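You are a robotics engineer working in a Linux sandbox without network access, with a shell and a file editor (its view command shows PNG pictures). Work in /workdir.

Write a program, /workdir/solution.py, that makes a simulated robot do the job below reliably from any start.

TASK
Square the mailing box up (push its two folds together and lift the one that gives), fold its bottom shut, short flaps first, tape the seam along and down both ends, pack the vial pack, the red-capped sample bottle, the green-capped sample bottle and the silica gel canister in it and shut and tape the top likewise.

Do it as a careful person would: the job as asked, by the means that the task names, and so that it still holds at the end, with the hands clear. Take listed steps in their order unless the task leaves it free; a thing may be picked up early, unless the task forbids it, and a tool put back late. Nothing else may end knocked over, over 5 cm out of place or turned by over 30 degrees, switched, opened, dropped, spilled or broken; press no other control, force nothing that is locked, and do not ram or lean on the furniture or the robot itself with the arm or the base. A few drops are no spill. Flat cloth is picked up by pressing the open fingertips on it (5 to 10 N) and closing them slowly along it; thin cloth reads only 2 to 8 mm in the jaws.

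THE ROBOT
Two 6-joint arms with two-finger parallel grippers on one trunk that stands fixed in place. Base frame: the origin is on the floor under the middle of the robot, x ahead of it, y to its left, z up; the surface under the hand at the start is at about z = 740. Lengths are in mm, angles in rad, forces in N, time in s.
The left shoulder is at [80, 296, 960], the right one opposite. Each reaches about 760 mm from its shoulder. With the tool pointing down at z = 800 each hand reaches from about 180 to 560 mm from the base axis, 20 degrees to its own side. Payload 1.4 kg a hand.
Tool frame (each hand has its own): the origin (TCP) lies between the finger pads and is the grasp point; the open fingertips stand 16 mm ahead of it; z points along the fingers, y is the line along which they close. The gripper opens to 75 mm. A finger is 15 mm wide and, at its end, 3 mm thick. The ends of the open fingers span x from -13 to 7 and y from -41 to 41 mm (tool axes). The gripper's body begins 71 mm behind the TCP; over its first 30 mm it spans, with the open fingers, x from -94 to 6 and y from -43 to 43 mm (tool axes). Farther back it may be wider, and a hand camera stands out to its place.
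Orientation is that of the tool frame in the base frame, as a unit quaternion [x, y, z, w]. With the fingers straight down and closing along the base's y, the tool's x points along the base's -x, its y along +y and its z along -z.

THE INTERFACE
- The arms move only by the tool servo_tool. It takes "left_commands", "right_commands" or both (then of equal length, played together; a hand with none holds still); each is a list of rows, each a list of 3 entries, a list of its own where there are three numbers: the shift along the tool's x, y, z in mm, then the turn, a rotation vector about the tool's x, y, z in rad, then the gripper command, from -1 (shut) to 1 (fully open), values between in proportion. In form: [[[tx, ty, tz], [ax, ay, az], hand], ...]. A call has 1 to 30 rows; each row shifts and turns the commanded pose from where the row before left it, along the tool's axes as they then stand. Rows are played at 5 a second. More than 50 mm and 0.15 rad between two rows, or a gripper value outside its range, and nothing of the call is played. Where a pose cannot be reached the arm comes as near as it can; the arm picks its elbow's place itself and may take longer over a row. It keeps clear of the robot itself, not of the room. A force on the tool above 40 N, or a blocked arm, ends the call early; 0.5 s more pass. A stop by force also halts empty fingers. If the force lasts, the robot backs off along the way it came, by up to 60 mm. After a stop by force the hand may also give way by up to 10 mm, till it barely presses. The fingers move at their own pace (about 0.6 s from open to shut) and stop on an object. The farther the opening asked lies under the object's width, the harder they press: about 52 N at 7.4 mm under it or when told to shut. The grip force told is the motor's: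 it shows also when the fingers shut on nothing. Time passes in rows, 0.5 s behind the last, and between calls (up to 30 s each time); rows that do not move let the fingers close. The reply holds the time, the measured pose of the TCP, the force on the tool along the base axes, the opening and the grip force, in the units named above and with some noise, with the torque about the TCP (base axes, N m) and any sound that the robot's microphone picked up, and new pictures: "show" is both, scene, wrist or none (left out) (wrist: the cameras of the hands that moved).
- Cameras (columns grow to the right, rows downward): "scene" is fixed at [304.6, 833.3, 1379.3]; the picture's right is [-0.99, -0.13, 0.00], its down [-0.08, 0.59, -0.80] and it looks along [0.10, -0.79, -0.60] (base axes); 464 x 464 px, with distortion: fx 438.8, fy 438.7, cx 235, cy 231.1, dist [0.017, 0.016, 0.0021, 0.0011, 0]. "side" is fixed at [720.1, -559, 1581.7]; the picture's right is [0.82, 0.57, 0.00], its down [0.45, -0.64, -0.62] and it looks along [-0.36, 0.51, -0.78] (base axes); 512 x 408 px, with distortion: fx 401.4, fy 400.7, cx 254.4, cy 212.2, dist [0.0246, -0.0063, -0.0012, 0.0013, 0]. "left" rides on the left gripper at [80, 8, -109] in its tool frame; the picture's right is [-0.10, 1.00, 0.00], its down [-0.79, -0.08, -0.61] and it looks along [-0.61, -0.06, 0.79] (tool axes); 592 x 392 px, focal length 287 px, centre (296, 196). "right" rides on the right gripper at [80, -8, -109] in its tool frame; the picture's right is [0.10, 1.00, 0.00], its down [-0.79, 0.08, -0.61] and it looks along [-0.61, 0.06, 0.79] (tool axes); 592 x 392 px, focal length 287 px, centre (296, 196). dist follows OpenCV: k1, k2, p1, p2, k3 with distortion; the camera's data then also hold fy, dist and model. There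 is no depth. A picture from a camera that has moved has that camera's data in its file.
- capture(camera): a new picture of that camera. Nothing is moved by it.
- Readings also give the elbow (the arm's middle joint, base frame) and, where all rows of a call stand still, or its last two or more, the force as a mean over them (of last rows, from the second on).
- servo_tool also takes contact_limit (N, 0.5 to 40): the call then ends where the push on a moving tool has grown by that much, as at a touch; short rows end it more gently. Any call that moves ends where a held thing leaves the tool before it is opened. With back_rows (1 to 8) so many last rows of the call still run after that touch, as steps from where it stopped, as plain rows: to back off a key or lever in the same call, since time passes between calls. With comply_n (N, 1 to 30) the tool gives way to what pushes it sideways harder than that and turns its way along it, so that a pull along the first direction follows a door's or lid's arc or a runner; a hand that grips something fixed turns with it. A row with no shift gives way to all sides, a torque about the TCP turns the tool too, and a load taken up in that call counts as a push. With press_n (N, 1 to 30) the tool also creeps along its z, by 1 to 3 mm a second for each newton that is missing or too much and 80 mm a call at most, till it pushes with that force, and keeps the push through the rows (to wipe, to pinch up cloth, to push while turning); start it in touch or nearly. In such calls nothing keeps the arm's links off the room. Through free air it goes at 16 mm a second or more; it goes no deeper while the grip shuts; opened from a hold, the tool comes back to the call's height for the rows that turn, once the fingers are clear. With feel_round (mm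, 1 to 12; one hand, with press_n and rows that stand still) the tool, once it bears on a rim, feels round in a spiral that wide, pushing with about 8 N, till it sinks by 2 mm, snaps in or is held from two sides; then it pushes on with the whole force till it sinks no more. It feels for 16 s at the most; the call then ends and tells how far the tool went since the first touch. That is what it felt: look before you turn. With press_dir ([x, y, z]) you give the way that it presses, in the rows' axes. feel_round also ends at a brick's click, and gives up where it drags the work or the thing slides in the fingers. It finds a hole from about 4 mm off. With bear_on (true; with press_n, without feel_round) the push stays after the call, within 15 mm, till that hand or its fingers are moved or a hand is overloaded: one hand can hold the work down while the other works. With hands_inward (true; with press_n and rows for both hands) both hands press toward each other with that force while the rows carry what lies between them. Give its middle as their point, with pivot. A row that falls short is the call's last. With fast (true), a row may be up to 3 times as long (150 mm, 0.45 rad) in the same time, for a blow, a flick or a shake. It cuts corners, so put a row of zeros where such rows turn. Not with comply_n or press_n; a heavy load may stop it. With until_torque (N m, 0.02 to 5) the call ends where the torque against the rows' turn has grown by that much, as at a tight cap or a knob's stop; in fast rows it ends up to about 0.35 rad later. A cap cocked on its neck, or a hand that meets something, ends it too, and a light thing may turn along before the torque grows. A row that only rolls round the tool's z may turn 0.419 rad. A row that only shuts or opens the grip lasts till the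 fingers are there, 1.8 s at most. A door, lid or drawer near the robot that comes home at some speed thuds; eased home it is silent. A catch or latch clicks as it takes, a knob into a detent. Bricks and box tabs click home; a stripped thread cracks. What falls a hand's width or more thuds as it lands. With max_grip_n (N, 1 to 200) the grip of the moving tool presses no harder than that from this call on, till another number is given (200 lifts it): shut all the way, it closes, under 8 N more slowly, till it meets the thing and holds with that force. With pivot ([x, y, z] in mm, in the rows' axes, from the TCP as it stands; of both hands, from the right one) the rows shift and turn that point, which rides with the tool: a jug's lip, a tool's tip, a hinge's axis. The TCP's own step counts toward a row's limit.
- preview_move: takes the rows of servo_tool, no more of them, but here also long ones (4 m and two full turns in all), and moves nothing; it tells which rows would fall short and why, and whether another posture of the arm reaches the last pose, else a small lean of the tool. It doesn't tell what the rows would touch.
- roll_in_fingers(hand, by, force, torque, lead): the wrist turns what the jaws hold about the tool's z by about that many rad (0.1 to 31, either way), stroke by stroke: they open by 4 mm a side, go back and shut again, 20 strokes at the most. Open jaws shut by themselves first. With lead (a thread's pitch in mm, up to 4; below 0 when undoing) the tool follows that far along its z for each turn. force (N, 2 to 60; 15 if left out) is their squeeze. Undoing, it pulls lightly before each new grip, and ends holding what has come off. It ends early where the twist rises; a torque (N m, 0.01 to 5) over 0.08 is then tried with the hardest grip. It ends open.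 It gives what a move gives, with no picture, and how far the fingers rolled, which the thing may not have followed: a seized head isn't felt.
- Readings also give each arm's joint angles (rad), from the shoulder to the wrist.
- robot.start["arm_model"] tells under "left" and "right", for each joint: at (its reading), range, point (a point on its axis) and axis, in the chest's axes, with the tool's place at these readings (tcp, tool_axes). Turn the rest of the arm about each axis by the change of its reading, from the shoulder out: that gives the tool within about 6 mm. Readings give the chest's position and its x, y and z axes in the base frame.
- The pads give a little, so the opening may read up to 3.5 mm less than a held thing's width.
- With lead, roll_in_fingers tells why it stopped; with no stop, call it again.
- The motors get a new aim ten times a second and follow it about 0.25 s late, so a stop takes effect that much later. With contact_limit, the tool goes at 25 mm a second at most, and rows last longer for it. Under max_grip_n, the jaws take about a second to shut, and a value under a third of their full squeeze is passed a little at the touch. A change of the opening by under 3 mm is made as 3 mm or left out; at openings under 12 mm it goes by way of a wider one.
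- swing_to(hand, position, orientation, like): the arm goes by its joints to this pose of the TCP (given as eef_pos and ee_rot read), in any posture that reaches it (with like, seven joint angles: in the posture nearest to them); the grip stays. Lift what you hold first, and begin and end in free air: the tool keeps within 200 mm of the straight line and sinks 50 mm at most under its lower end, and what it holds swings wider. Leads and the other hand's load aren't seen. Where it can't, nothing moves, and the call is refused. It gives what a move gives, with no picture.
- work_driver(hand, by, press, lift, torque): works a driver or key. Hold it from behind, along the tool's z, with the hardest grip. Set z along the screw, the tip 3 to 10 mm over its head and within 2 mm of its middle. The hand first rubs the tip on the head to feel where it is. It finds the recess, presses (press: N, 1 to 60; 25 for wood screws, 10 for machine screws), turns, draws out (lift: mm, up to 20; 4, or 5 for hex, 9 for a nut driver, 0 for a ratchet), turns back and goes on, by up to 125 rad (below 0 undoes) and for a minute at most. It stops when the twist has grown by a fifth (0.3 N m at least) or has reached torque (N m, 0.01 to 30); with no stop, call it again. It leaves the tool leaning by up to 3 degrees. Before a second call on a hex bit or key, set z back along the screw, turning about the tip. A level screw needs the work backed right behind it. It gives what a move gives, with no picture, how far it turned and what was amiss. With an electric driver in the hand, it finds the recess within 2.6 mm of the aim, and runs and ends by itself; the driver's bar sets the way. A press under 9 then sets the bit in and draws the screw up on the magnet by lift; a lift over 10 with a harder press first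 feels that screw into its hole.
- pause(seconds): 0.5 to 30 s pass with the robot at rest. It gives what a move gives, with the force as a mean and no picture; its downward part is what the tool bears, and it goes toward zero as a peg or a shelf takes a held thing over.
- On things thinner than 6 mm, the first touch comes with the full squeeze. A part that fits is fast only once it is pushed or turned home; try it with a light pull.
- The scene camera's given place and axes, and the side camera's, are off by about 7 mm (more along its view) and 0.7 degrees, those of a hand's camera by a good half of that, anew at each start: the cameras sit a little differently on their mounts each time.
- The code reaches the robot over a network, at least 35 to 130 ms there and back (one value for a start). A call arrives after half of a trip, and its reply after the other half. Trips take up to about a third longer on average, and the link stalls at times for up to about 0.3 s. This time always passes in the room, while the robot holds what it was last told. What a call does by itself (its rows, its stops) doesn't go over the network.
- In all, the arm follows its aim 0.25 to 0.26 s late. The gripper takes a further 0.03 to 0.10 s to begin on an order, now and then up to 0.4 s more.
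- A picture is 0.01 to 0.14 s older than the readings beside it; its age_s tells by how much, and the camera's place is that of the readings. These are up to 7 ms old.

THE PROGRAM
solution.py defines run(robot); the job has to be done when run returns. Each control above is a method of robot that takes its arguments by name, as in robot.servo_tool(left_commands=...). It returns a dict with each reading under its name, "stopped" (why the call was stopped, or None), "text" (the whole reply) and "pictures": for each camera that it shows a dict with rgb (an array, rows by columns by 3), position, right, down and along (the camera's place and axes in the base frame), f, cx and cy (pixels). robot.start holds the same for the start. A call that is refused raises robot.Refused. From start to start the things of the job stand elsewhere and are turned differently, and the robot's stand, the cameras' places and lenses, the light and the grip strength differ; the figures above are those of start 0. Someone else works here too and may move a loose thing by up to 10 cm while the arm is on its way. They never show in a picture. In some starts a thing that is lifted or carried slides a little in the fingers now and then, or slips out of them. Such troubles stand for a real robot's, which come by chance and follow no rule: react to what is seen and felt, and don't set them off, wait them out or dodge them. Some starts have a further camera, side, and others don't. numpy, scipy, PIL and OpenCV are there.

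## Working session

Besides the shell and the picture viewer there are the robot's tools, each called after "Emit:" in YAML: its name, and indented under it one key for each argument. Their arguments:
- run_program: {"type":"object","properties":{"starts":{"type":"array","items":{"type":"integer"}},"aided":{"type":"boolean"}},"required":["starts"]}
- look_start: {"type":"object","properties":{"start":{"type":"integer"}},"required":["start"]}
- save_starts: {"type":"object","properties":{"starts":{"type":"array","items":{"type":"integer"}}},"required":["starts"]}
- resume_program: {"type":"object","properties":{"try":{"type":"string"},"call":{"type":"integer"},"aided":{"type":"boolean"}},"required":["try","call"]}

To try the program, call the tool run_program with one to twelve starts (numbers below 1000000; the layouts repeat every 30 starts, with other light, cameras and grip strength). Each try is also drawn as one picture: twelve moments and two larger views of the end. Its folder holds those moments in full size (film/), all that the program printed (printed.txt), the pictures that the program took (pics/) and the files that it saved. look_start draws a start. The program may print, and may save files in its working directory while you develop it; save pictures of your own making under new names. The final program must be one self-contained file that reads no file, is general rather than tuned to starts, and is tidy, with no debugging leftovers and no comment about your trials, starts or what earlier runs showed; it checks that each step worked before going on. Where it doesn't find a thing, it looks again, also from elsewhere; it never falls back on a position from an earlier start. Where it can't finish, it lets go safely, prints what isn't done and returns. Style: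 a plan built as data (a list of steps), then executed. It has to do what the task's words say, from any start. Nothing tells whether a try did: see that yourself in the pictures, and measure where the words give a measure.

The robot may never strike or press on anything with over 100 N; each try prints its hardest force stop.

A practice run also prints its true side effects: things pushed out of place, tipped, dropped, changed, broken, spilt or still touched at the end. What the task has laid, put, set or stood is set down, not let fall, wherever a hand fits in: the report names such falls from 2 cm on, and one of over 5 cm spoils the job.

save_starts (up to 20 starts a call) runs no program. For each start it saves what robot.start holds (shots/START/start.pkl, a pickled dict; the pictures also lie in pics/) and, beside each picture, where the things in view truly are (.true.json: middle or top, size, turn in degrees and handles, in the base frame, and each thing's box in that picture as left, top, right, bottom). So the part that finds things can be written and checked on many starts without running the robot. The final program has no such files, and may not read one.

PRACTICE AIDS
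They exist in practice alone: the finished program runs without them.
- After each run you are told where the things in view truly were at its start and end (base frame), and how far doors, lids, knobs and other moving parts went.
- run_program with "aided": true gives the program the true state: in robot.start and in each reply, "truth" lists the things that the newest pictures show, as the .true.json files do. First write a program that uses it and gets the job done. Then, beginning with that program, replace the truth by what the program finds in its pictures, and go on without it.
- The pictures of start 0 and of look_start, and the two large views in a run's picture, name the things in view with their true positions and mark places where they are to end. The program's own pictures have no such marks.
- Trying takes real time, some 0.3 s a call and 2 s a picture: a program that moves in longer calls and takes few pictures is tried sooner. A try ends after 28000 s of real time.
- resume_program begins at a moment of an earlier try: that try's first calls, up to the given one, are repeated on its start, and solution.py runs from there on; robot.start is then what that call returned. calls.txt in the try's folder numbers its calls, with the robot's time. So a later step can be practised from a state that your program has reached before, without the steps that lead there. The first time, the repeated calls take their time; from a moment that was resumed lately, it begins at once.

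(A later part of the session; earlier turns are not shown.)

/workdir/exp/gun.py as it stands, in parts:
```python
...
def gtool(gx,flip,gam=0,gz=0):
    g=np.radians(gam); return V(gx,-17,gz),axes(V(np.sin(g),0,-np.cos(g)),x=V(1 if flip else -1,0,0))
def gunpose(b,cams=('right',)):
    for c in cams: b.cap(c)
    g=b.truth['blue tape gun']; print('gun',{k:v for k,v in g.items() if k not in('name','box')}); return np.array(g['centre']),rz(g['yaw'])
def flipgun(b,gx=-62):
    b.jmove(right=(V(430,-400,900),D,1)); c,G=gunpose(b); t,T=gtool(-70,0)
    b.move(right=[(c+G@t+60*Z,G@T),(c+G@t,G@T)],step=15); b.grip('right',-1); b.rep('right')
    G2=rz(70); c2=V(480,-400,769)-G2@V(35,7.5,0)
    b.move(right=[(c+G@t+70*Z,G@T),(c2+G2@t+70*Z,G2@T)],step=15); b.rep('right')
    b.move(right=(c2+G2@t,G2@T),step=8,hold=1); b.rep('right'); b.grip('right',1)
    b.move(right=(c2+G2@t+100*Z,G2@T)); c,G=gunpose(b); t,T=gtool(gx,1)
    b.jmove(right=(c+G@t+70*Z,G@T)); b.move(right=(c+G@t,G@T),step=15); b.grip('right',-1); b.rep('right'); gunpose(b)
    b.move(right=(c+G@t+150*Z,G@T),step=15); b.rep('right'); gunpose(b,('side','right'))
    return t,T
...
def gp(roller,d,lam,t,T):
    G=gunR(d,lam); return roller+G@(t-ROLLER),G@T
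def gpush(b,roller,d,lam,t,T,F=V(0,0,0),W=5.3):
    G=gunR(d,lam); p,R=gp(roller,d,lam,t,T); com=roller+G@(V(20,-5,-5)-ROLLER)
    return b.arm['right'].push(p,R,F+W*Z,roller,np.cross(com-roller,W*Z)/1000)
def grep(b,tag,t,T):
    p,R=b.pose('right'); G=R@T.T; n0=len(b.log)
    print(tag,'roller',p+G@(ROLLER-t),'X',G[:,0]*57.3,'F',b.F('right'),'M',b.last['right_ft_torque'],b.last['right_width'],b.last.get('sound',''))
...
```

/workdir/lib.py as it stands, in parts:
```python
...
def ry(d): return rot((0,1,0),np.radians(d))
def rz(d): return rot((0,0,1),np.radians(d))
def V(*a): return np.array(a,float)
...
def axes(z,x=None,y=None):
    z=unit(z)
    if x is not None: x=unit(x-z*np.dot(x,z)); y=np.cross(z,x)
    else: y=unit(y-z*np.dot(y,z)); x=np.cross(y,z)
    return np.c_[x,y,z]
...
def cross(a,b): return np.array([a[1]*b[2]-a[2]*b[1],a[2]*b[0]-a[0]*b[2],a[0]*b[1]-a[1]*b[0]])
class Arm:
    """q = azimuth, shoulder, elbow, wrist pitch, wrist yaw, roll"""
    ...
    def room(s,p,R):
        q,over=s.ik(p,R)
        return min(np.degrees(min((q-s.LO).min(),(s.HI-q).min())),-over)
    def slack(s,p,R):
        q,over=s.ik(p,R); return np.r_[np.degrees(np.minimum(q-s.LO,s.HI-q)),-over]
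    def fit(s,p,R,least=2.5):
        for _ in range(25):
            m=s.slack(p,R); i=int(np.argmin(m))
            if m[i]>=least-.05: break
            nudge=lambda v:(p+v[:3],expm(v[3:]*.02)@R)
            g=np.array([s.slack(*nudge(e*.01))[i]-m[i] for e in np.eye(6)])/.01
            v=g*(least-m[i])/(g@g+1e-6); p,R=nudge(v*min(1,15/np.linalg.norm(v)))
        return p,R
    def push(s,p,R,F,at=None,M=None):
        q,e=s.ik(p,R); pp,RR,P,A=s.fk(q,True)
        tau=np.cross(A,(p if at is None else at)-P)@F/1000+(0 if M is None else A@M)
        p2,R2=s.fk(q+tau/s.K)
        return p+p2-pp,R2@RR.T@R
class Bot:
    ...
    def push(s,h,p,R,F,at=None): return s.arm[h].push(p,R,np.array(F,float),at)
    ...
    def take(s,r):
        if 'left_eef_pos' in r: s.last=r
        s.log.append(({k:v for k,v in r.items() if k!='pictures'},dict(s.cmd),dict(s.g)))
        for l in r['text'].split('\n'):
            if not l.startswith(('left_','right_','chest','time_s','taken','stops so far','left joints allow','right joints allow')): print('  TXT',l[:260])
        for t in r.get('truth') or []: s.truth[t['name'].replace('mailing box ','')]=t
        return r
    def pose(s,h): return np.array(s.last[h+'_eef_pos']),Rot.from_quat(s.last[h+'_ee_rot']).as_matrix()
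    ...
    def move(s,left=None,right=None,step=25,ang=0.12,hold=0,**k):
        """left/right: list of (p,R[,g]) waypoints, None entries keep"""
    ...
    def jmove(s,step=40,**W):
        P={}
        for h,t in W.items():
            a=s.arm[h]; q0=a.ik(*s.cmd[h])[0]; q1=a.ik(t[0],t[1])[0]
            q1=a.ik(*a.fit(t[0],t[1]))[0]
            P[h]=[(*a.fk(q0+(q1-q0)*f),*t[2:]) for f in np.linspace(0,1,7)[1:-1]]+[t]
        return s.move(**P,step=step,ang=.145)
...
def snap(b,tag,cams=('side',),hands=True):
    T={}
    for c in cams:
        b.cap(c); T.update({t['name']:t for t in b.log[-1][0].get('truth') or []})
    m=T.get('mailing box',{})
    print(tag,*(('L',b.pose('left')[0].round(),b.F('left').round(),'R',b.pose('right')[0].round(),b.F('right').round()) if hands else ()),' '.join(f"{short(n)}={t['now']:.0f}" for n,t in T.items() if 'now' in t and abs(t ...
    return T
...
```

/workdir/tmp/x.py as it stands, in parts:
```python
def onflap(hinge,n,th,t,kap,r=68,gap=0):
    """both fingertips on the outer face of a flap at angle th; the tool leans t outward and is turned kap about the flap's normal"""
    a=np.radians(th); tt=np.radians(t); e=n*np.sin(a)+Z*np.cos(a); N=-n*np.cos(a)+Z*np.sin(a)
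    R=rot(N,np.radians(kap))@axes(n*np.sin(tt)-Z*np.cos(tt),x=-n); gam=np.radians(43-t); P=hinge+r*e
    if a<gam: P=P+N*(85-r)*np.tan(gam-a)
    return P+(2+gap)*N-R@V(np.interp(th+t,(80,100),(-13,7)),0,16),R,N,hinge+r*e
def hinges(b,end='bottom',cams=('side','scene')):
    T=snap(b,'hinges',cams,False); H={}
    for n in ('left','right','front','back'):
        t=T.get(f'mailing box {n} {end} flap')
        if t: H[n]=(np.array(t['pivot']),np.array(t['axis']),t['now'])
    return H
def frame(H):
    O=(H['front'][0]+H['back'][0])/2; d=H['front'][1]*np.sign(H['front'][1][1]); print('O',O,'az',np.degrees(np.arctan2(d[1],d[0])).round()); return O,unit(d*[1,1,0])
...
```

Emit:
resume_program:
  try: "019_start0"
  call: 68
  aided: true

```text
start 0: the program ran to its end; ended at 118 s after 37 calls; force stops 0; side effects: none; picture: runs/025_start0/film.png
truly, at the start (base frame, mm): mailing box middle [427.0, 32.0, 742.0], turned -87.0 degrees; vial pack middle [358.0, 258.0, 759.0], turned -87.0 degrees; mailing box inside top [383.0, 30.0, 828.0], turned -87.0 degrees; red-capped sample bottle middle [301.0, -331.0, 775.0], turned -74.0 degrees; green-capped sample bottle middle [554.0, 244.0, 775.0], turned 61.0 degrees; silica gel canister middle [598.0, 375.0, 761.0], turned -93.0 degrees; mailing box back bottom flap middle [341.0, -142.0, 752.0], turned to 0.0 degrees (shut 90.0, open 0.0); mailing box right bottom flap middle [347.0, -177.0, 745.0], turned to -0.0 degrees (shut 90.0, open 0.0); mailing box back wall middle [435.0, -138.0, 752.0], turned to 178.0 degrees (shut 90.0, open 0.0); mailing box right wall middle [437.0, -173.0, 745.0], turned to 2.0 degrees (shut 90.0, open 0.0); mailing box front bottom flap middle [333.0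, 28.0, 742.0], turned to 0.0 degrees (shut 90.0, open 0.0); mailing box left bottom flap middle [336.0, 63.0, 749.0], turned to 0.0 degrees (shut 90.0, open 0.0); mailing box left wall middle [426.0, 67.0, 749.0], turned to 2.0 degrees (shut 90.0, open 0.0); mailing box back top flap middle [529.0, -133.0, 752.0], turned to 0.0 degrees (shut 90.0, open 0.0); mailing box right top flap middle [527.0, -169.0, 745.0], turned to -0.0 degrees (shut 90.0, open 0.0); mailing box front top flap middle [521.0, 36.0, 742.0], turned to 0.0 degrees (shut 90.0, open 0.0)
truly, at the end (base frame, mm): mailing box middle [362.0, -62.0, 876.0], turned -70.0 degrees; vial pack middle [358.0, 258.0, 759.0], turned -87.0 degrees; red-capped sample bottle middle [301.0, -331.0, 775.0], turned -74.0 degrees; green-capped sample bottle middle [554.0, 245.0, 775.0], turned 62.0 degrees; silica gel canister middle [598.0, 375.0, 761.0], turned -93.0 degrees; mailing box right bottom flap middle [473.0, -111.0, 936.0], turned to 73.4 degrees (shut 90.0, open 0.0); mailing box left bottom flap middle [416.0, 41.0, 937.0], turned to 71.1 degrees (shut 90.0, open 0.0); mailing box front bottom flap middle [363.0, -62.0, 970.0], turned to 1.1 degrees (shut 90.0, open 0.0); mailing box right wall middle [486.0, -150.0, 876.0], turned to 88.3 degrees (shut 90.0, open 0.0); mailing box back bottom flap middle [527.0, -8.0, 970.0], turned to 0.3 degrees (shut 90.0, open 0.0); mailing box left wall middle [403.0, 80.0, 876.0], turned to 88.3 degrees (shut 90.0, open 0.0); mailing box back wall middle [527.0, -8.0, 876.0], turned to 91.7 degrees (shut 90.0, open 0.0); mailing box right top flap middle [486.0, -150.0, 787.0], turned to -0.0 degrees (shut 90.0, open 0.0); mailing box left top flap middle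 [404.0, 79.0, 787.0], turned to 1.2 degrees (shut 90.0, open 0.0); mailing box front top flap middle [363.0, -62.0, 783.0], turned to 1.4 degrees (shut 90.0, open 0.0); mailing box back top flap middle [526.0, -8.0, 783.0], turned to 0.8 degrees (shut 90.0, open 0.0)
truly, parts that move: mailing box back bottom flap turns from 90 (shut) to 0 (open) degrees: 0 at the start, 0 to 4.4 on the way, 0.3 at the end; mailing box right bottom flap turns from 90 (shut) to 0 (open) degrees: -0 at the start, -0 to 134.7 on the way, 73.4 at the end; mailing box back wall turns from 90 (shut) to 0 (open) degrees: 178 at the start, 91.6 to 178 on the way, 91.7 at the end; mailing box right wall turns from 90 (shut) to 0 (open) degrees: 2 at the start, 2 to 88.4 on the way, 88.3 at the end; mailing box front bottom flap turns from 90 (shut) to 0 (open) degrees: 0 at the start, 0 to 1.1 on the way, 1.1 at the end; mailing box left bottom flap turns from 90 (shut) to 0 (open) degrees: 0 at the start, -0.1 to 130.4 on the way, 71.1 at the end; mailing box left wall turns from 90 (shut) to 0 (open) degrees: 2 at the start, 2 to 88.4 on the way, 88.3 at the end; mailing box back top flap turns from 90 (shut) to 0 (open) degrees: 0 at the start, 0 to 3.7 on the way, 0.8 at the end
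hinges bbf=4 bw=98 lw=82 rw=82 btf=4 [357.0, -94.0, 887.0] -46.0 94
O [429.5 -40.  932.5] az 134.0
FIT left [0.4 2.2] end [0.4 2.2]
hinges lw=85 rw=85 bw=95 [359.0, -49.0, 876.0] -71.0 90
O [443. -28. 927.] az 109.0
[15, 18, 23, 28, 35, 41, 50, 49, 49, 49]
[7, 3, 0, -1, -1, 6, 20, 25, 27, 27]
ready L [ 390.  125. 1005.] [1. 0. 0.] R [ 493. -182. 1001.] [8. 0. 4.] rw=85 lw=85 bw=95 [359.0, -49.0, 876.0] -71.0 90
th0 m[4.0, 4.0] F[2. 2.] lbf=3 rw=85 lw=85 bw=95 [360.0, -51.0, 876.0] -71.0 90
th20 m[14.0, 14.0] F[1.2 1.2] rbf=11 lbf=11 rw=87 lw=87 bw=93 [361.0, -57.0, 876.0] -71.0 90
th30 m[24.0, 22.0] F[2.4 2.4] lbf=20 rbf=20 lw=88 rw=88 bw=92 [362.0, -60.0, 876.0] -70.0 90
th39 m[30.0, 30.0] F[3.6 4. ] lbf=22 rbf=26 lw=88 rw=88 bw=92 [362.0, -62.0, 876.0] -70.0 90
th46 m[40.0, 42.0] F[5.4 5.8] lbf=33 rbf=40 lw=88 rw=88 bw=92 [363.0, -62.0, 876.0] -70.0 90
th57 m[54.0, 54.0] F[6.6 6.6] lbf=57 rbf=61 lw=88 rw=88 bw=92 [363.0, -62.0, 876.0] -70.0 90
th70 m[56.0, 60.0] F[7.2 7.2] lbf=72 rbf=77 lw=88 rw=88 bw=92 [363.0, -62.0, 876.0] -70.0 90
th74 m[90.0, 90.0] F[10.   9.2] lbf=88 rbf=95 lw=88 rw=88 bw=92 [362.0, -62.0, 876.0] -70.0 90
th106 m[126.0, 120.0] F[6.8 6. ] lbf=122 rbf=124 lw=88 rw=88 bw=92 [362.0, -62.0, 876.0] -70.0 90
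th135 m[134.0, 134.0] F[2.8 3.2] lbf=130 rbf=135 lw=88 rw=88 bw=92 [362.0, -62.0, 876.0] -70.0 90
back L [427.  24. 944.] [ 0. -1.  1.] R [461. -79. 948.] [-3.  0. -0.] lbf=86 rbf=90 rw=88 lw=88 bw=92 [362.0, -62.0, 876.0] -70.0 90
hinges rbf=73 lbf=71 rw=88 lw=88 bw=92 [362.0, -62.0, 876.0] -70.0 90
```

```bash
cd /workdir; cat > exp/e12.py <<'E'
def main(b):
    H=hinges(b); O,d=frame(H); O[2]-=4
    cfg={'left':(O+120*d,-d,0),'right':(O-120*d,d,-5)}
    tl=lambda th:np.interp(th,(90,135,170),(38,28,4))
    def at(h,th,gap=0,F=0):
        hg,nn,kap=cfg[h]; p,R,N,P=onflap(hg,nn,th,tl(th),kap,60,gap)
        return b.push(h,p,R,-F*N,P)
    b.move(**{h:at(h,70,10) for h in cfg})
    for top,dw in ((135,10),(150,0),(165,0),(165,10)):
        b.move(**{h:[at(h,t,0,3) for t in range(75,top+1,15)] for h in cfg},step=12,hold=2)
        if dw: b.take(b.r.pause(seconds=dw))
        snap(b,f'{top}')
        b.move(**{h:[at(h,t,3) for t in range(top,59,-15)] for h in cfg},step=12,hold=2); snap(b,f'back',hands=False)
    b.move(**{h:(b.cmd[h][0]+40*Z-20*cfg[h][1],None) for h in cfg})
    b.take(b.r.pause(seconds=20)); snap(b,'later',hands=False)
E
cat exp/fold2.py exp/e12.py > tmp/x.py; ./mk tmp/x.py 25 105
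```

```text
/workdir/runs/025_start0 None 105 117.8 s capture
```

Emit:
resume_program:
  try: "025_start0"
  call: 105
  aided: true

```text
start 0: the program ran to its end; ended at 195 s after 24 calls; force stops 0; side effects: none; picture: runs/026_start0/film.png
truly, at the start (base frame, mm): mailing box middle [427.0, 32.0, 742.0], turned -87.0 degrees; vial pack middle [358.0, 258.0, 759.0], turned -87.0 degrees; mailing box inside top [383.0, 30.0, 828.0], turned -87.0 degrees; red-capped sample bottle middle [301.0, -331.0, 775.0], turned -74.0 degrees; green-capped sample bottle middle [554.0, 244.0, 775.0], turned 61.0 degrees; silica gel canister middle [598.0, 375.0, 761.0], turned -93.0 degrees; mailing box back bottom flap middle [341.0, -142.0, 752.0], turned to 0.0 degrees (shut 90.0, open 0.0); mailing box right bottom flap middle [347.0, -177.0, 745.0], turned to -0.0 degrees (shut 90.0, open 0.0); mailing box back wall middle [435.0, -138.0, 752.0], turned to 178.0 degrees (shut 90.0, open 0.0); mailing box right wall middle [437.0, -173.0, 745.0], turned to 2.0 degrees (shut 90.0, open 0.0); mailing box front bottom flap middle [333.0, 28.0, 742.0], turned to 0.0 degrees (shut 90.0, open 0.0); mailing box left bottom flap middle [336.0, 63.0, 749.0], turned to 0.0 degrees (shut 90.0, open 0.0); mailing box left wall middle [426.0, 67.0, 749.0], turned to 2.0 degrees (shut 90.0, open 0.0); mailing box back top flap middle [529.0, -133.0, 752.0], turned to 0.0 degrees (shut 90.0, open 0.0); mailing box right top flap middle [527.0, -169.0, 745.0], turned to -0.0 degrees (shut 90.0, open 0.0); mailing box front top flap middle [521.0, 36.0, 742.0], turned to 0.0 degrees (shut 90.0, open 0.0)
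truly, at the end (base frame, mm): mailing box middle [362.0, -62.0, 876.0], turned -70.0 degrees; vial pack middle [358.0, 258.0, 759.0], turned -87.0 degrees; mailing box inside top [444.0, -33.0, 921.0], turned -70.0 degrees; red-capped sample bottle middle [301.0, -331.0, 775.0], turned -74.0 degrees; green-capped sample bottle middle [554.0, 245.0, 775.0], turned 62.0 degrees; silica gel canister middle [598.0, 375.0, 761.0], turned -93.0 degrees; mailing box right bottom flap middle [473.0, -110.0, 913.0], turned to 103.5 degrees (shut 90.0, open 0.0); mailing box left bottom flap middle [417.0, 38.0, 918.0], turned to 96.4 degrees (shut 90.0, open 0.0); mailing box front bottom flap middle [363.0, -62.0, 970.0], turned to 1.1 degrees (shut 90.0, open 0.0); mailing box right wall middle [486.0, -150.0, 876.0], turned to 88.1 degrees (shut 90.0, open 0.0); mailing box back bottom flap middle [527.0, -9.0, 970.0], turned to 0.3 degrees (shut 90.0, open 0.0); mailing box left wall middle [404.0, 79.0, 876.0], turned to 88.1 degrees (shut 90.0, open 0.0); mailing box back wall middle [527.0, -9.0, 876.0], turned to 91.9 degrees (shut 90.0, open 0.0); mailing box right top flap middle [486.0, -150.0, 787.0], turned to -0.0 degrees (shut 90.0, open 0.0); mailing box left top flap middle [404.0, 78.0, 787.0], turned to 1.1 degrees (shut 90.0, open 0.0); mailing box front top flap middle [363.0, -62.0, 783.0], turned to 1.3 degrees (shut 90.0, open 0.0)
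truly, parts that move: mailing box back bottom flap turns from 90 (shut) to 0 (open) degrees: 0 at the start, 0 to 4.4 on the way, 0.3 at the end; mailing box right bottom flap turns from 90 (shut) to 0 (open) degrees: -0 at the start, -0 to 168.9 on the way, 103.5 at the end; mailing box back wall turns from 90 (shut) to 0 (open) degrees: 178 at the start, 91.6 to 178 on the way, 91.9 at the end; mailing box right wall turns from 90 (shut) to 0 (open) degrees: 2 at the start, 2 to 88.4 on the way, 88.1 at the end; mailing box front bottom flap turns from 90 (shut) to 0 (open) degrees: 0 at the start, 0 to 1.1 on the way, 1.1 at the end; mailing box left bottom flap turns from 90 (shut) to 0 (open) degrees: 0 at the start, -0.1 to 157.8 on the way, 96.4 at the end; mailing box left wall turns from 90 (shut) to 0 (open) degrees: 2 at the start, 2 to 88.4 on the way, 88.1 at the end; mailing box back top flap turns from 90 (shut) to 0 (open) degrees: 0 at the start, 0 to 3.7 on the way, 0.8 at the end
hinges rbf=73 lbf=71 rw=88 lw=88 bw=92 [362.0, -62.0, 876.0] -70.0 90
O [444.5 -35.  927. ] az 110.0
135 L [417.  41. 899.] [-1. -0.  2.] R [ 470. -109.  897.] [1. 3. 2.] rbf=140 lbf=128 rw=88 lw=88 bw=92 [362.0, -62.0, 876.0] -70.0 90
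FIT right [0.4 2.7] end [0.4 2.7]
back rbf=85 lbf=77 rw=88 lw=88 bw=92 [362.0, -62.0, 876.0] -70.0 90
150 L [413.  49. 890.] [-5.  2.  0.] R [ 474. -118.  887.] [1. 2. 1.] rbf=155 lbf=143 rw=88 lw=88 bw=92 [362.0, -62.0, 876.0] -70.0 90
FIT right [0.4 2.7] end [0.4 2.7]
back rbf=90 lbf=82 rw=88 lw=88 bw=92 [362.0, -62.0, 876.0] -70.0 90
165 L [410.  61. 883.] [-2.  0.  1.] R [ 477. -130.  884.] [-1.  1.  1.] rbf=169 lbf=157 rw=88 lw=88 bw=92 [362.0, -62.0, 876.0] -70.0 90
FIT right [0.4 2.7] end [0.4 2.7]
back rbf=97 lbf=89 rw=88 lw=88 bw=92 [362.0, -62.0, 876.0] -70.0 90
165 L [410.  61. 883.] [-1. -1.  1.] R [ 476. -130.  883.] [-0.  2.  1.] rbf=169 lbf=158 rw=88 lw=88 bw=92 [362.0, -62.0, 876.0] -70.0 90
FIT right [0.4 2.7] end [0.4 2.7]
back rbf=104 lbf=96 rw=88 lw=88 bw=92 [362.0, -62.0, 876.0] -70.0 90
FIT right [0.9 5.9] end [0.9 5.9]
later rbf=104 lbf=96 rw=88 lw=88 bw=92 [362.0, -62.0, 876.0] -70.0 90
```

```bash
cd /workdir; cat > tmp/s.py <<'E'
exec(open('lib.py').read()); exec(open('exp/gun.py').read())
A=Arm(V(60,-300,959.8))
path=[(-134,-55,-10),(-134,-5,0),(-120,14,15),(0,14,25),(110,14,30),(134,-5,40),(134,-55,45),(150,-55,15)]
for flip,gam in ((1,0),(1,20),(1,-20),(0,0),(0,30)):
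 t,T=gtool(-62,flip,gam)
 for zt in (930,849):
  for c in ((440,-30),):
   for az in (90,105,120,135,150):
    d=rz(az)@V(1,0,0); O=V(*c,zt); row=[]
    for s,z,l in path:
        m=A.slack(*gp(O+s*d+z*Z,d,l,t,T)); i=np.argmin(m); row.append(f"{m[i]:.0f}j{i+1}")
    if flip or az==120: print(flip,gam,zt,c,az,' '.join(row))
E
python3 tmp/s.py
```

```text
1 0 930 (440, -30) 90 27j3 41j3 48j5 30j5 22j5 1j7 2j7 23j5
1 0 930 (440, -30) 105 36j3 46j3 52j3 47j5 34j5 30j5 29j5 36j5
1 0 930 (440, -30) 120 48j4 56j3 55j3 57j3 48j5 42j5 40j5 51j5
1 0 930 (440, -30) 135 44j5 48j5 58j5 52j3 56j3 54j4 40j4 45j3
1 0 930 (440, -30) 150 31j5 33j5 40j5 50j3 44j3 38j3 30j3 34j3
1 0 849 (440, -30) 90 14j3 25j3 37j3 30j5 22j5 20j5 14j7 23j5
1 0 849 (440, -30) 105 25j4 32j3 37j3 46j4 34j5 30j5 29j5 36j5
1 0 849 (440, -30) 120 28j4 43j3 41j3 43j3 46j4 41j4 31j4 33j4
1 0 849 (440, -30) 135 34j4 45j4 48j4 38j3 42j3 34j4 20j4 29j4
1 0 849 (440, -30) 150 31j5 33j5 40j5 36j3 30j3 26j3 12j4 23j3
1 20 930 (440, -30) 90 46j3 64j3 46j5 28j5 -67j7 -112j7 -109j7 -6j7
1 20 930 (440, -30) 105 56j3 69j3 67j5 41j5 4j7 -26j7 -16j7 37j5
1 20 930 (440, -30) 120 58j5 68j5 72j4 57j5 40j5 31j5 28j5 49j5
1 20 930 (440, -30) 135 45j5 53j5 69j5 74j3 54j5 42j5 38j5 64j5
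1 20 930 (440, -30) 150 28j7 33j7 52j5 70j3 65j3 55j5 47j3 54j3
1 20 849 (440, -30) 90 31j3 45j3 46j5 28j5 -27j7 -80j7 -85j7 27j5
1 20 849 (440, -30) 105 42j3 51j3 57j3 41j5 29j5 8j7 9j7 37j5
1 20 849 (440, -30) 120 58j3 62j3 60j3 57j5 40j5 31j5 28j5 49j5
1 20 849 (440, -30) 135 45j5 53j5 66j3 56j3 54j5 42j5 38j5 52j3
1 20 849 (440, -30) 150 34j5 40j5 52j5 52j3 47j3 43j3 36j3 39j3
1 -20 930 (440, -30) 90 3j4 22j4 25j4 20j4 28j4 35j4 31j4 10j4
1 -20 930 (440, -30) 105 4j4 22j4 29j4 25j4 27j4 29j4 22j4 10j4
1 -20 930 (440, -30) 120 5j4 20j4 27j4 28j4 27j4 24j4 14j4 9j4
1 -20 930 (440, -30) 135 7j4 17j4 23j4 28j4 28j4 22j4 8j4 9j4
1 -20 930 (440, -30) 150 9j4 15j4 16j4 22j4 29j4 23j4 4j4 8j4
1 -20 849 (440, -30) 90 -33j4 -8j4 -0j4 3j4 14j4 23j4 21j4 -2j4
1 -20 849 (440, -30) 105 -22j4 -4j4 4j4 5j4 11j4 15j4 10j4 -5j4
1 -20 849 (440, -30) 120 -15j4 -2j4 5j4 6j4 8j4 7j4 -0j4 -9j4
1 -20 849 (440, -30) 135 -8j4 -1j4 3j4 4j4 5j4 0j4 -11j4 -14j4
1 -20 849 (440, -30) 150 -4j4 -0j4 -2j4 -1j4 3j4 -6j4 -24j4 -21j4
0 0 930 (440, -30) 120 -52j6 -62j6 -47j6 -37j6 -32j6 -22j6 -17j6 -47j6
0 0 849 (440, -30) 120 -52j6 -62j6 -47j6 -37j6 -32j6 -22j6 -17j6 -47j6
0 30 930 (440, -30) 120 -55j6 -50j6 -45j6 -52j6 -61j6 -60j6 -57j6 -53j6
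0 30 849 (440, -30) 120 -55j6 -50j6 -45j6 -52j6 -61j6 -60j6 -57j6 -53j6
```

```bash
cd /workdir; cat >> exp/fold2.py <<'E'
def longpair(b,O,d,top=92,r=66,dwell=10):
    n=np.cross(Z,d)   # toward the robot
    cfg={'left':(O-85*n+12*d,n,-d),'right':(O+85*n-12*d,-n,d)}
    def at(h,th,gap=0,F=0):
        hg,nn,al=cfg[h]; a=np.radians(th); t=np.radians(55); e=nn*np.sin(a)+Z*np.cos(a); N=-nn*np.cos(a)+Z*np.sin(a)
        R=axes(al*np.sin(t)-Z*np.cos(t),x=-al); P=hg+r*e
        return b.push(h,P+(2+gap+np.interp(th,(0,30,90),(7,3,0)))*N-R@V(7,0,16),R,-F*N,P)+(-1,)
    for h in cfg: print([round(b.arm[h].room(*at(h,th,0,3)[:2])) for th in range(0,91,15)])
    b.move(**{h:(b.cmd[h][0]*[1,1,0]+1045*Z+50*-cfg[h][2],None,-1) for h in cfg})
    b.jmove(**{h:(at(h,0,25)[0]+40*Z,at(h,0,25)[1]) for h in cfg}); b.move(**{h:at(h,0,15) for h in cfg},step=12); snap(b,'ready')
    for th in (15,30,45,60,75,top):
        b.move(**{h:at(h,th,0,np.interp(th,(0,60,90),(2,4,6))) for h in cfg},step=8,hold=1); snap(b,f'th{th}')
    b.take(b.r.pause(seconds=dwell))
    b.move(**{h:[at(h,t,3) for t in (75,60,45)] for h in cfg},step=12)
    b.move(**{h:(b.cmd[h][0]+30*Z-90*cfg[h][2],None) for h in cfg}); snap(b,'free',('side','scene'))
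def holdseam(b,O,d,s=75,F=14,up=0):
    t=np.radians(55); R=axes(-d*np.sin(t)-Z*np.cos(t),x=d); P=O+s*d+(2+up)*Z
    return b.push('left',P-R@V(7,0,16),R,-F*Z,P)+(1,)
E
cat > exp/e13.py <<'E'
def main(b):
    H=hinges(b); O,d=frame(H)
    longpair(b,O,d)
    H=hinges(b); O,d=frame(H)
    b.move(right=(V(450,-330,1020),None))
    t,T=flipgun(b)
    b.jmove(right=(V(450,-400,1050),rz(20)@ry(-60)@D))
    b.move(left=holdseam(b,O,d,75,0,65)); snap(b,'above')
    for up,F in ((30,3),(10,6),(0,14)): b.move(left=holdseam(b,O,d,75,F,up),step=8,hold=1); snap(b,'hold')
    b.jmove(right=gpush(b,O-190*d-50*Z,d,-10,t,T)); grep(b,'',t,T)
    H=hinges(b); O,d=frame(H)
E
cat exp/fold2.py exp/gun.py exp/e13.py > tmp/x.py; ./mk tmp/x.py 26 129
```

```text
/workdir/runs/026_start0 None 129 195.0 s capture
```

Emit:
resume_program:
  try: "026_start0"
  call: 129
  aided: true

```text
start 0: the program ran to its end; ended at 276 s after 54 calls; force stops 0; side effects: post carton left bottom is still touched; post carton back bottom is still touched; post gun is still touched; picture: runs/027_start0/film.png
truly, at the start (base frame, mm): mailing box middle [427.0, 32.0, 742.0], turned -87.0 degrees; vial pack middle [358.0, 258.0, 759.0], turned -87.0 degrees; mailing box inside top [383.0, 30.0, 828.0], turned -87.0 degrees; red-capped sample bottle middle [301.0, -331.0, 775.0], turned -74.0 degrees; green-capped sample bottle middle [554.0, 244.0, 775.0], turned 61.0 degrees; silica gel canister middle [598.0, 375.0, 761.0], turned -93.0 degrees; mailing box back bottom flap middle [341.0, -142.0, 752.0], turned to 0.0 degrees (shut 90.0, open 0.0); mailing box right bottom flap middle [347.0, -177.0, 745.0], turned to -0.0 degrees (shut 90.0, open 0.0); mailing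 box back wall middle [435.0, -138.0, 752.0], turned to 178.0 degrees (shut 90.0, open 0.0); mailing box right wall middle [437.0, -173.0, 745.0], turned to 2.0 degrees (shut 90.0, open 0.0); mailing box front bottom flap middle [333.0, 28.0, 742.0], turned to 0.0 degrees (shut 90.0, open 0.0); mailing box left bottom flap middle [336.0, 63.0, 749.0], turned to 0.0 degrees (shut 90.0, open 0.0); mailing box left wall middle [426.0, 67.0, 749.0], turned to 2.0 degrees (shut 90.0, open 0.0); mailing box back top flap middle [529.0, -133.0, 752.0], turned to 0.0 degrees (shut 90.0, open 0.0); mailing box right top flap middle [527.0, -169.0, 745.0], turned to -0.0 degrees (shut 90.0, open 0.0); mailing box front top flap middle [521.0, 36.0, 742.0], turned to 0.0 degrees (shut 90.0, open 0.0)
truly, at the end (base frame, mm): mailing box middle [406.0, -54.0, 876.0], turned -61.0 degrees; vial pack middle [358.0, 258.0, 759.0], turned -87.0 degrees; mailing box inside top [482.0, -12.0, 921.0], turned -61.0 degrees; red-capped sample bottle middle [301.0, -331.0, 775.0], turned -74.0 degrees; green-capped sample bottle middle [554.0, 245.0, 775.0], turned 62.0 degrees; silica gel canister middle [598.0, 375.0, 761.0], turned -93.0 degrees; mailing box left bottom flap middle [444.0, 54.0, 918.0], turned to 96.4 degrees (shut 90.0, open 0.0); mailing box left wall middle [424.0, 92.0, 876.0], turned to 87.7 degrees (shut 90.0, open 0.0); blue tape gun middle [614.0, -247.0, 1014.0], turned 125.0 degrees; mailing box back bottom flap middle [523.0, 4.0, 927.0], turned to 90.6 degrees (shut 90.0, open 0.0); mailing box front bottom flap middle [415.0, -49.0, 969.0], turned to 13.9 degrees (shut 90.0, open 0.0); mailing box back wall middle [561.0, 24.0, 876.0], turned to 92.3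 degrees (shut 90.0, open 0.0); mailing box left top flap middle [425.0, 91.0, 787.0], turned to 1.1 degrees (shut 90.0, open 0.0); mailing box right bottom flap middle [523.0, -84.0, 913.0], turned to 103.3 degrees (shut 90.0, open 0.0); mailing box back top flap middle [561.0, 25.0, 783.0], turned to -0.1 degrees (shut 90.0, open 0.0); mailing box front top flap middle [407.0, -54.0, 783.0], turned to 1.1 degrees (shut 90.0, open 0.0)
truly, parts that move: mailing box back bottom flap turns from 90 (shut) to 0 (open) degrees: 0 at the start, 0 to 90.6 on the way, 90.6 at the end; mailing box right bottom flap turns from 90 (shut) to 0 (open) degrees: -0 at the start, -0 to 168.9 on the way, 103.3 at the end; mailing box back wall turns from 90 (shut) to 0 (open) degrees: 178 at the start, 91.7 to 178 on the way, 92.3 at the end; mailing box right wall turns from 90 (shut) to 0 (open) degrees: 2 at the start, 2 to 88.3 on the way, 87.7 at the end; mailing box front bottom flap turns from 90 (shut) to 0 (open) degrees: 0 at the start, 0 to 33 on the way, 13.9 at the end; mailing box left bottom flap turns from 90 (shut) to 0 (open) degrees: 0 at the start, 0 to 157.8 on the way, 96.4 at the end; mailing box left wall turns from 90 (shut) to 0 (open) degrees: 2 at the start, 2 to 88.3 on the way, 87.7 at the end; mailing box back top flap turns from 90 (shut) to 0 (open) degrees: 0 at the start, -0.1 to 13.9 on the way, -0.1 at the end
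 -63.0, 876.0] -66.0 90
th92 L [462.  -0. 935.] [0. 0. 4.] R [405. -71. 966.] [-2. -4. 18.] fbf=32 bbf=88 lbf=96 rbf=103 bw=92 lw=88 rw=88 btf=14 ftf=-10 [381.0, -60.0, 875.0] -66.0 90
FIT right [ 1.5 11. ] end [ 1.5 11. ]
free L [ 452.   83. 1023.] [ 3. -1.  2.] R [ 438. -153. 1019.] [-2.  1. -2.] lbf=96 fbf=16 bbf=53 rbf=103 lw=88 rw=88 bw=92 [409.0, -52.0, 876.0] -61.0 90
hinges lbf=96 fbf=16 bbf=53 rbf=103 lw=88 rw=88 bw=92 [409.0, -52.0, 876.0] -61.0 90
O [486.5 -13.  927. ] az 119.0
FIT right [ 2.9 19.3] end [ 2.9 19.3]
gun {'centre': [522.0, -384.0, 769.0], 'size': [307.0, 125.0, 58.0], 'yaw': -16.0, 'tilt': 0, 'foot_top_z': [740.0, 798.0], 'handles': [[427.0, -374.0, 769.0]]}
 t236.8 r p[ 448.6 -381.5  770.8] dp[-1.4 -0.5  1.8] dR[ 0.4 -0.4  0. ] F[-1.6  0.4  1.3] w21.8 g52.0  
 t241.0 r p[ 459.9 -508.4  824.2] dp[ -7.2  -1.4 -14.8] dR[-0.3  1.6 -0.2] F[-2.8  1.4 -3.4] w21.8 g52.4  
 t243.6 r p[ 468.8 -507.3  770.9] dp[ 1.7 -0.3  1.9] dR[ 0.6 -1.4 -0.1] F[-0.5  0.6  0.8] w21.8 g52.3  
gun {'centre': [480.0, -430.0, 769.0], 'size': [307.0, 125.0, 58.0], 'yaw': 69.0, 'tilt': 0, 'foot_top_z': [740.0, 798.0], 'handles': [[463.0, -523.0, 769.0]]}
 t256.1 r p[ 473.6 -495.   770.5] dp[-0.1 -1.   1.5] dR[-0.1 -0.6  0.2] F[-0.3 -0.3  1.1] w21.8 g52.0  
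gun {'centre': [480.0, -430.0, 770.0], 'size': [307.0, 125.0, 58.0], 'yaw': 69.0, 'tilt': 1, 'foot_top_z': [739.0, 800.0], 'handles': [[462.0, -523.0, 769.0]]}
 t258.9 r p[ 468.3 -499.7  900.1] dp[ -5.4  -5.7 -18.9] dR[-0.8  1.6 -0.1] F[ 2.1 -0.5 -4.1] w21.8 g51.7  
gun {'centre': [475.0, -436.0, 896.0], 'size': [307.0, 125.0, 58.0], 'yaw': 69.0, 'tilt': 4, 'foot_top_z': [859.0, 934.0], 'handles': [[457.0, -529.0, 899.0]]}
above L [ 448.   62. 1007.] [ 3. -0.  2.] R [ 440. -401. 1028.] [ 2. -1. -2.] lbf=96 fbf=16 bbf=53 lw=88 bw=92 rbf=103 rw=88 [409.0, -52.0, 876.0] -61.0 90
hold L [443.  66. 965.] [0. 0. 2.] R [ 440. -401. 1028.] [ 1. -2. -4.] lbf=96 lw=88 bbf=58 fbf=15 bw=92 rbf=103 [408.0, -52.0, 876.0] -61.0 90
hold L [446.  69. 943.] [-3.  2.  4.] R [ 440. -401. 1028.] [ 1. -2. -4.] lbf=96 lw=88 bbf=75 fbf=16 bw=92 rbf=103 [406.0, -54.0, 876.0] -61.0 90
hold L [447.  73. 927.] [-1. -0. 11.] R [ 440. -401. 1028.] [ 1. -1. -3.] lbf=96 lw=88 bbf=91 fbf=14 bw=92 rbf=103 [406.0, -54.0, 876.0] -61.0 90
 roller [ 580.7 -182.8  889.1] X [ -2.7   8.7 -56.6] F [-3.1 -0.4 -3.5] M [-0.01, 0.12, 0.04] 21.8 
hinges lbf=96 lw=88 bbf=91 fbf=14 bw=92 rbf=103 [406.0, -54.0, 876.0] -61.0 90
O [483.5 -15.  927. ] az 119.0
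```

```bash
cd /workdir; head -16 runs/027_start0/printed.txt | cut -c1-220; ./pic 27 side 4 1.0 130,0,430,300 1:9
```

```text
hinges rbf=104 lbf=96 rw=88 lw=88 bw=92 [362.0, -62.0, 876.0] -70.0 90
O [444.5 -35.5 927. ] az 110.0
[48, 50, 51, 53, 55, 56, 57]
[11, 10, 9, 8, 9, 11, 13]
FIT right [ 1.9 17.1] end [ 1.9 17.1]
ready L [ 541.   23. 1006.] [ 6. -1.  2.] R [ 348.  -93. 1010.] [ 4. -0.  2.] bw=92 rbf=104 lbf=96 rw=88 lw=88 [362.0, -62.0, 876.0] -70.0 90
th15 L [ 512.   16. 1005.] [6. 2. 2.] R [ 378.  -85. 1008.] [-5. -2.  0.] fbf=10 bbf=10 rbf=103 bw=92 lbf=96 rw=88 lw=88 [364.0, -66.0, 876.0] -67.0 90
th30 L [ 503.   12. 1002.] [4. 2. 2.] R [ 392.  -80. 1004.] [-6. -2.  3.] fbf=20 bbf=16 rbf=103 lbf=96 bw=92 rw=88 lw=88 [363.0, -68.0, 876.0] -66.0 90
th45 L [494.   9. 998.] [6. 2. 4.] R [397. -77. 997.] [-10.  -4.   3.] fbf=26 bbf=24 rbf=103 lbf=96 bw=92 rw=88 lw=88 [365.0, -67.0, 876.0] -66.0 90
th60 L [484.   3. 987.] [5. 2. 6.] R [400. -75. 986.] [-7. -3.  6.] fbf=31 bbf=38 lbf=96 rbf=103 bw=92 rw=88 lw=88 ftf=-2 btf=4 [368.0, -66.0, 876.0] -66.0 90
th75 L [474.  -1. 965.] [4. 1. 5.] R [400. -74. 972.] [-5. -3.  9.] fbf=33 bbf=62 lbf=96 rbf=103 bw=92 lw=88 rw=88 ftf=-5 btf=8 [373.0, -63.0, 876.0] -66.0 90
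th92 L [462.  -0. 935.] [0. 0. 4.] R [405. -71. 966.] [-2. -4. 18.] fbf=32 bbf=88 lbf=96 rbf=103 bw=92 lw=88 rw=88 btf=14 ftf=-10 [381.0, -60.0, 875.0] -66.0 90
FIT right [ 1.5 11. ] end [ 1.5 11. ]
free L [ 452.   83. 1023.] [ 3. -1.  2.] R [ 438. -153. 1019.] [-2.  1. -2.] lbf=96 fbf=16 bbf=53 rbf=103 lw=88 rw=88 bw=92 [409.0, -52.0, 876.0] -61.0 90
hinges lbf=96 fbf=16 bbf=53 rbf=103 lw=88 rw=88 bw=92 [409.0, -52.0, 876.0] -61.0 90
O [486.5 -13.  927. ] az 119.0
8
```

View /workdir/tmp/m.png

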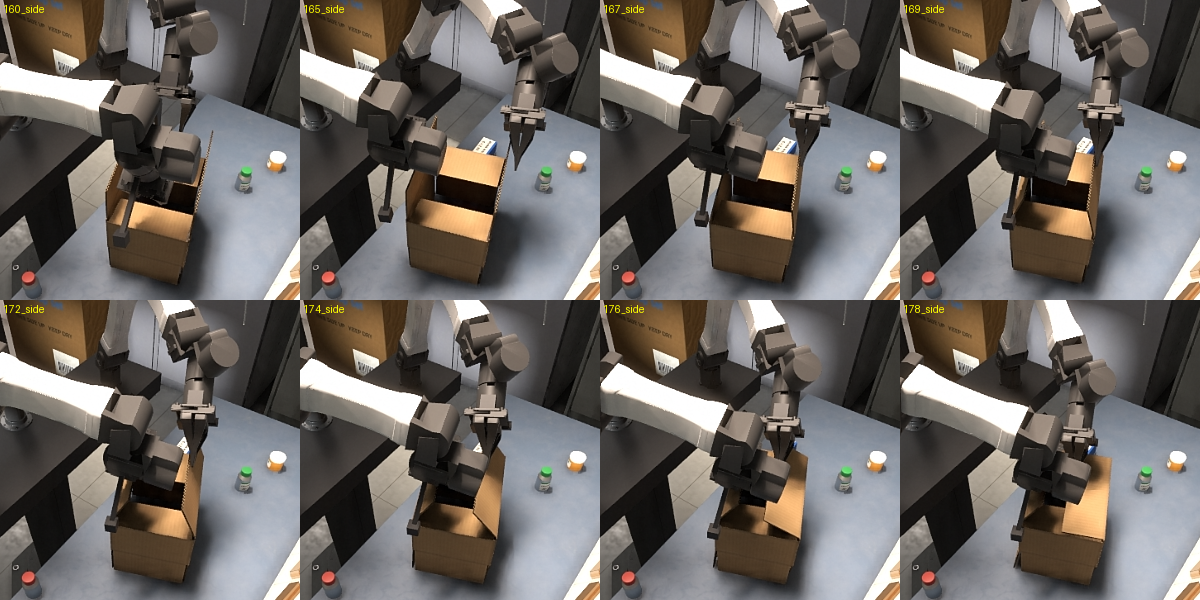

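```bash
cd /workdir; cat >> exp/fold2.py <<'E'
def sideflap(hg,n,al,th,r=70,gap=0,t=50):
    a=np.radians(th); t=np.radians(t); e=n*np.sin(a)+Z*np.cos(a); N=-n*np.cos(a)+Z*np.sin(a)
    R=axes(al*np.sin(t)-Z*np.cos(t),x=-al); P=hg+r*e
    return P+(2+gap+np.interp(th,(0,30,90),(10,4,0)))*N-R@V(7,0,16),R,N,P
def pair(b,fn,top,g,dwell=10,lead=14,verbose=True,back=45,F0=3):
    def at(h,th,gap=0,F=0):
        p,R,N,P=fn[h](th,gap); return b.push(h,*b.arm[h].fit(p,R),-F*N,P)+(g[h],)
    grid=np.arange(-10,top+25,2.); tab={h:np.array([at(h,t)[0] for t in grid]) for h in fn}
    meas=lambda h:float(grid[np.argmin(np.linalg.norm(tab[h]-b.pose(h)[0],axis=1))])
    b.jmove(**{h:(at(h,0,25)[0]+35*Z,at(h,0,25)[1],g[h]) for h in fn})
    b.move(**{h:at(h,0,12) for h in fn},step=12); snap(b,'ready')
    F={h:F0 for h in fn}; th=8
    for i in range(22):
        b.move(**{h:at(h,th,0,F[h]) for h in fn},step=8,hold=1); m={h:meas(h) for h in fn}
        if verbose: snap(b,f'th{th:.0f} m{list(m.values())} F{np.array(list(F.values()))}',hands=False)
        for h in fn: F[h]=float(np.clip(F[h]+.18*(th-m[h]),1,14))
        if min(m.values())>top-6: break
        th=min(top,np.mean(list(m.values()))+lead)
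    b.take(b.r.pause(seconds=dwell))
    b.move(**{h:[at(h,t,4) for t in range(int(th),back-1,-15)] for h in fn},step=12,hold=1)
def longpair(b,O,d):
    n=np.cross(Z,d)
    b.move(left=(b.cmd['left'][0]*[1,1,0]+1045*Z+50*d,None,-1),right=(b.cmd['right'][0]*[1,1,0]+1045*Z-20*d,None))
    pair(b,{'left':lambda th,gap:sideflap(O-85*n+15*d,n,-d,th,70,gap),'right':lambda th,gap:onflap(O+85*n-10*d,-n,th,np.interp(th,(0,45,90),(15,28,45)),0,68,gap)},94,{'left':-1,'right':.4},back=34)
    b.move(left=(b.cmd['left'][0]+30*Z+90*d,None),right=(b.cmd['right'][0]+50*Z+20*n,None)); snap(b,'free')
E
sed -i 's/^    b.move(right=(V(450,-330,1020),None))/    b.move(right=(V(380,-330,1020),None))/' exp/e13.py
sed -i "s/; print('gun',{k:v for k,v in g.items() if k not in('name','box')})//; s/; b.rep('right')//g" exp/gun.py
cat exp/fold2.py exp/gun.py exp/e13.py > tmp/x.py; ./mk tmp/x.py 26 129
```

```text
/workdir/runs/026_start0 None 129 195.0 s capture
```

Emit:
resume_program:
  try: "026_start0"
  call: 129
  aided: true

```text
start 0: the program ran to its end; ended at 280 s after 59 calls; force stops 0; side effects: post carton left bottom is still touched; post gun is still touched; post carton back bottom is still touched; post carton front bottom is still touched; picture: runs/028_start0/film.png
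truly, at the start (base frame, mm): mailing box middle [427.0, 32.0, 742.0], turned -87.0 degrees; vial pack middle [358.0, 258.0, 759.0], turned -87.0 degrees; mailing box inside top [383.0, 30.0, 828.0], turned -87.0 degrees; red-capped sample bottle middle [301.0, -331.0, 775.0], turned -74.0 degrees; green-capped sample bottle middle [554.0, 244.0, 775.0], turned 61.0 degrees; silica gel canister middle [598.0, 375.0, 761.0], turned -93.0 degrees; mailing box back bottom flap middle [341.0, -142.0, 752.0], turned to 0.0 degrees (shut 90.0, open 0.0); mailing box right bottom flap middle [347.0, -177.0, 745.0], turned to -0.0 degrees (shut 90.0, open 0.0); mailing box back wall middle [435.0, -138.0, 752.0], turned to 178.0 degrees (shut 90.0, open 0.0); mailing box right wall middle [437.0, -173.0, 745.0], turned to 2.0 degrees (shut 90.0, open 0.0); mailing box front bottom flap middle [333.0, 28.0, 742.0], turned to 0.0 degrees (shut 90.0, open 0.0); mailing box left bottom flap middle [336.0, 63.0, 749.0], turned to 0.0 degrees (shut 90.0, open 0.0); mailing box left wall middle [426.0, 67.0, 749.0], turned to 2.0 degrees (shut 90.0, open 0.0); mailing box back top flap middle [529.0, -133.0, 752.0], turned to 0.0 degrees (shut 90.0, open 0.0); mailing box right top flap middle [527.0, -169.0, 745.0], turned to -0.0 degrees (shut 90.0, open 0.0); mailing box front top flap middle [521.0, 36.0, 742.0], turned to 0.0 degrees (shut 90.0, open 0.0)
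truly, at the end (base frame, mm): mailing box middle [438.0, -30.0, 876.0], turned -58.0 degrees; vial pack middle [358.0, 258.0, 759.0], turned -87.0 degrees; mailing box inside top [511.0, 16.0, 921.0], turned -58.0 degrees; red-capped sample bottle middle [301.0, -331.0, 775.0], turned -74.0 degrees; green-capped sample bottle middle [554.0, 245.0, 775.0], turned 62.0 degrees; silica gel canister middle [598.0, 375.0, 761.0], turned -93.0 degrees; mailing box left bottom flap middle [468.0, 82.0, 907.0], turned to 112.1 degrees (shut 90.0, open 0.0); mailing box left wall middle [449.0, 117.0, 876.0], turned to 87.7 degrees (shut 90.0, open 0.0); blue tape gun middle [647.0, -215.0, 1014.0], turned 126.0 degrees; mailing box front bottom flap middle [439.0, -29.0, 970.0], turned to 1.9 degrees (shut 90.0, open 0.0); mailing box back bottom flap middle [570.0, 45.0, 964.0], turned to 31.3 degrees (shut 90.0, open 0.0); mailing box left top flap middle [449.0, 116.0, 786.0], turned to 1.1 degrees (shut 90.0, open 0.0); mailing box back wall middle [588.0, 57.0, 876.0], turned to 92.3 degrees (shut 90.0, open 0.0); mailing box right bottom flap middle [557.0, -53.0, 913.0], turned to 103.1 degrees (shut 90.0, open 0.0); mailing box front top flap middle [437.0, -30.0, 783.0], turned to -1.5 degrees (shut 90.0, open 0.0); mailing box back top flap middle [585.0, 54.0, 783.0], turned to 5.4 degrees (shut 90.0, open 0.0)
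truly, parts that move: mailing box back bottom flap turns from 90 (shut) to 0 (open) degrees: 0 at the start, 0 to 45.4 on the way, 31.3 at the end; mailing box right bottom flap turns from 90 (shut) to 0 (open) degrees: -0 at the start, -0 to 103.5 on the way, 103.1 at the end; mailing box back wall turns from 90 (shut) to 0 (open) degrees: 178 at the start, 91.9 to 178 on the way, 92.3 at the end; mailing box right wall turns from 90 (shut) to 0 (open) degrees: 2 at the start, 2 to 88.1 on the way, 87.7 at the end; mailing box front bottom flap turns from 90 (shut) to 0 (open) degrees: 0 at the start, 0 to 21 on the way, 1.9 at the end; mailing box left bottom flap turns from 90 (shut) to 0 (open) degrees: 0 at the start, 0 to 112.1 on the way, 112.1 at the end; mailing box left wall turns from 90 (shut) to 0 (open) degrees: 2 at the start, 2 to 88.1 on the way, 87.7 at the end; mailing box back top flap turns from 90 (shut) to 0 (open) degrees: 0 at the start, 0 to 5.4 on the way, 5.4 at the end
hinges rbf=104 lbf=96 rw=88 lw=88 bw=92 [362.0, -62.0, 876.0] -70.0 90
O [444.5 -35.5 927. ] az 110.0
FIT right [0.8 5.4] end [0.8 5.4]
ready L [ 544.   23. 1018.] [0. 0. 1.] R [ 329.  -86. 1009.] [-1.  1.  1.] bw=92 lbf=96 rbf=103 lw=88 rw=88 [361.0, -63.0, 876.0] -70.0 90
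th8 m[10.0, 10.0] F[3 3] fbf=8 bbf=8 bw=92 lbf=96 rbf=103 lw=88 rw=88 [361.0, -63.0, 876.0] -70.0 90
th24 m[16.0, 18.0] F[2.6 2.6] fbf=16 bbf=13 lbf=96 bw=92 rbf=103 rw=88 lw=88 [361.0, -62.0, 876.0] -70.0 90
th31 m[26.0, 22.0] F[4.1 3.7] fbf=20 bbf=21 lbf=96 rbf=103 bw=92 rw=88 lw=88 [361.0, -62.0, 876.0] -70.0 90
th38 m[30.0, 26.0] F[5.  5.3] fbf=21 bbf=26 lbf=96 rbf=103 bw=92 rw=88 lw=88 [362.0, -62.0, 876.0] -70.0 90
th42 m[46.0, 36.0] F[6.4 7.5] fbf=21 bbf=45 lbf=96 rbf=103 bw=92 lw=88 rw=88 btf=4 [369.0, -59.0, 876.0] -69.0 90
th55 m[74.0, 50.0] F[5.7 8.6] fbf=7 lbf=96 bbf=26 rbf=103 lw=88 bw=92 rw=88 [413.0, -38.0, 876.0] -73.0 90
th76 m[70.0, 90.0] F[2.3 9.5] fbf=12 lbf=96 bbf=26 rbf=103 lw=88 bw=92 rw=88 [416.0, -38.0, 876.0] -72.0 90
th94 m[88.0, 98.0] F[3.4 7. ] fbf=7 lbf=96 bbf=26 rbf=103 lw=88 bw=92 ftf=-4 rw=88 btf=2 [420.0, -36.0, 876.0] -71.0 90
th94 m[92.0, 98.0] F[4.4 6.2] fbf=6 lbf=96 bbf=26 rbf=103 lw=88 bw=92 ftf=-4 rw=88 btf=2 [420.0, -36.0, 876.0] -71.0 90
free L [ 461.   88. 1037.] [ 3. -1.  1.] R [ 363.  -77. 1041.] [-4. -2. -4.] fbf=6 lbf=96 bbf=26 lw=88 bw=92 rbf=103 rw=88 [432.0, -33.0, 876.0] -58.0 90
hinges fbf=6 lbf=96 bbf=26 lw=88 bw=92 rbf=103 rw=88 [432.0, -33.0, 876.0] -58.0 90
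O [507.5  10.  927. ] az 122.0
above L [ 466.   82. 1008.] [ 4. -1.  1.] R [ 441. -401. 1029.] [ 1. -1. -4.] lbf=96 bbf=26 fbf=6 lw=88 bw=92 rbf=103 rw=88 [432.0, -33.0, 876.0] -58.0 90
hold L [455.  88. 957.] [0. 0. 1.] R [ 440. -401. 1029.] [ 0. -0. -3.] lbf=96 lw=88 fbf=6 bbf=26 bw=92 rbf=103 [432.0, -33.0, 876.0] -58.0 90
hold L [448.  92. 927.] [ 1. -0.  2.] R [ 440. -401. 1029.] [ 1. -1. -4.] lbf=100 lw=88 fbf=6 bbf=26 bw=92 rbf=103 [432.0, -33.0, 876.0] -58.0 90
hold L [447.  94. 918.] [-2.  1. 11.] R [ 440. -400. 1028.] [ 2. -1. -4.] lbf=112 lw=88 bbf=31 bw=92 rbf=103 btf=5 [438.0, -30.0, 876.0] -58.0 90
 roller [ 611.5 -151.4  889.1] X [ -3.1   8.8 -56.5] F [-5.4  0.1 -3.7] M [-0.02, 0.03, -0.05] 21.8 
hinges lbf=112 lw=88 bbf=31 bw=92 rbf=103 btf=5 [438.0, -30.0, 876.0] -58.0 90
O [513.5  13.5 927. ] az 122.0
```

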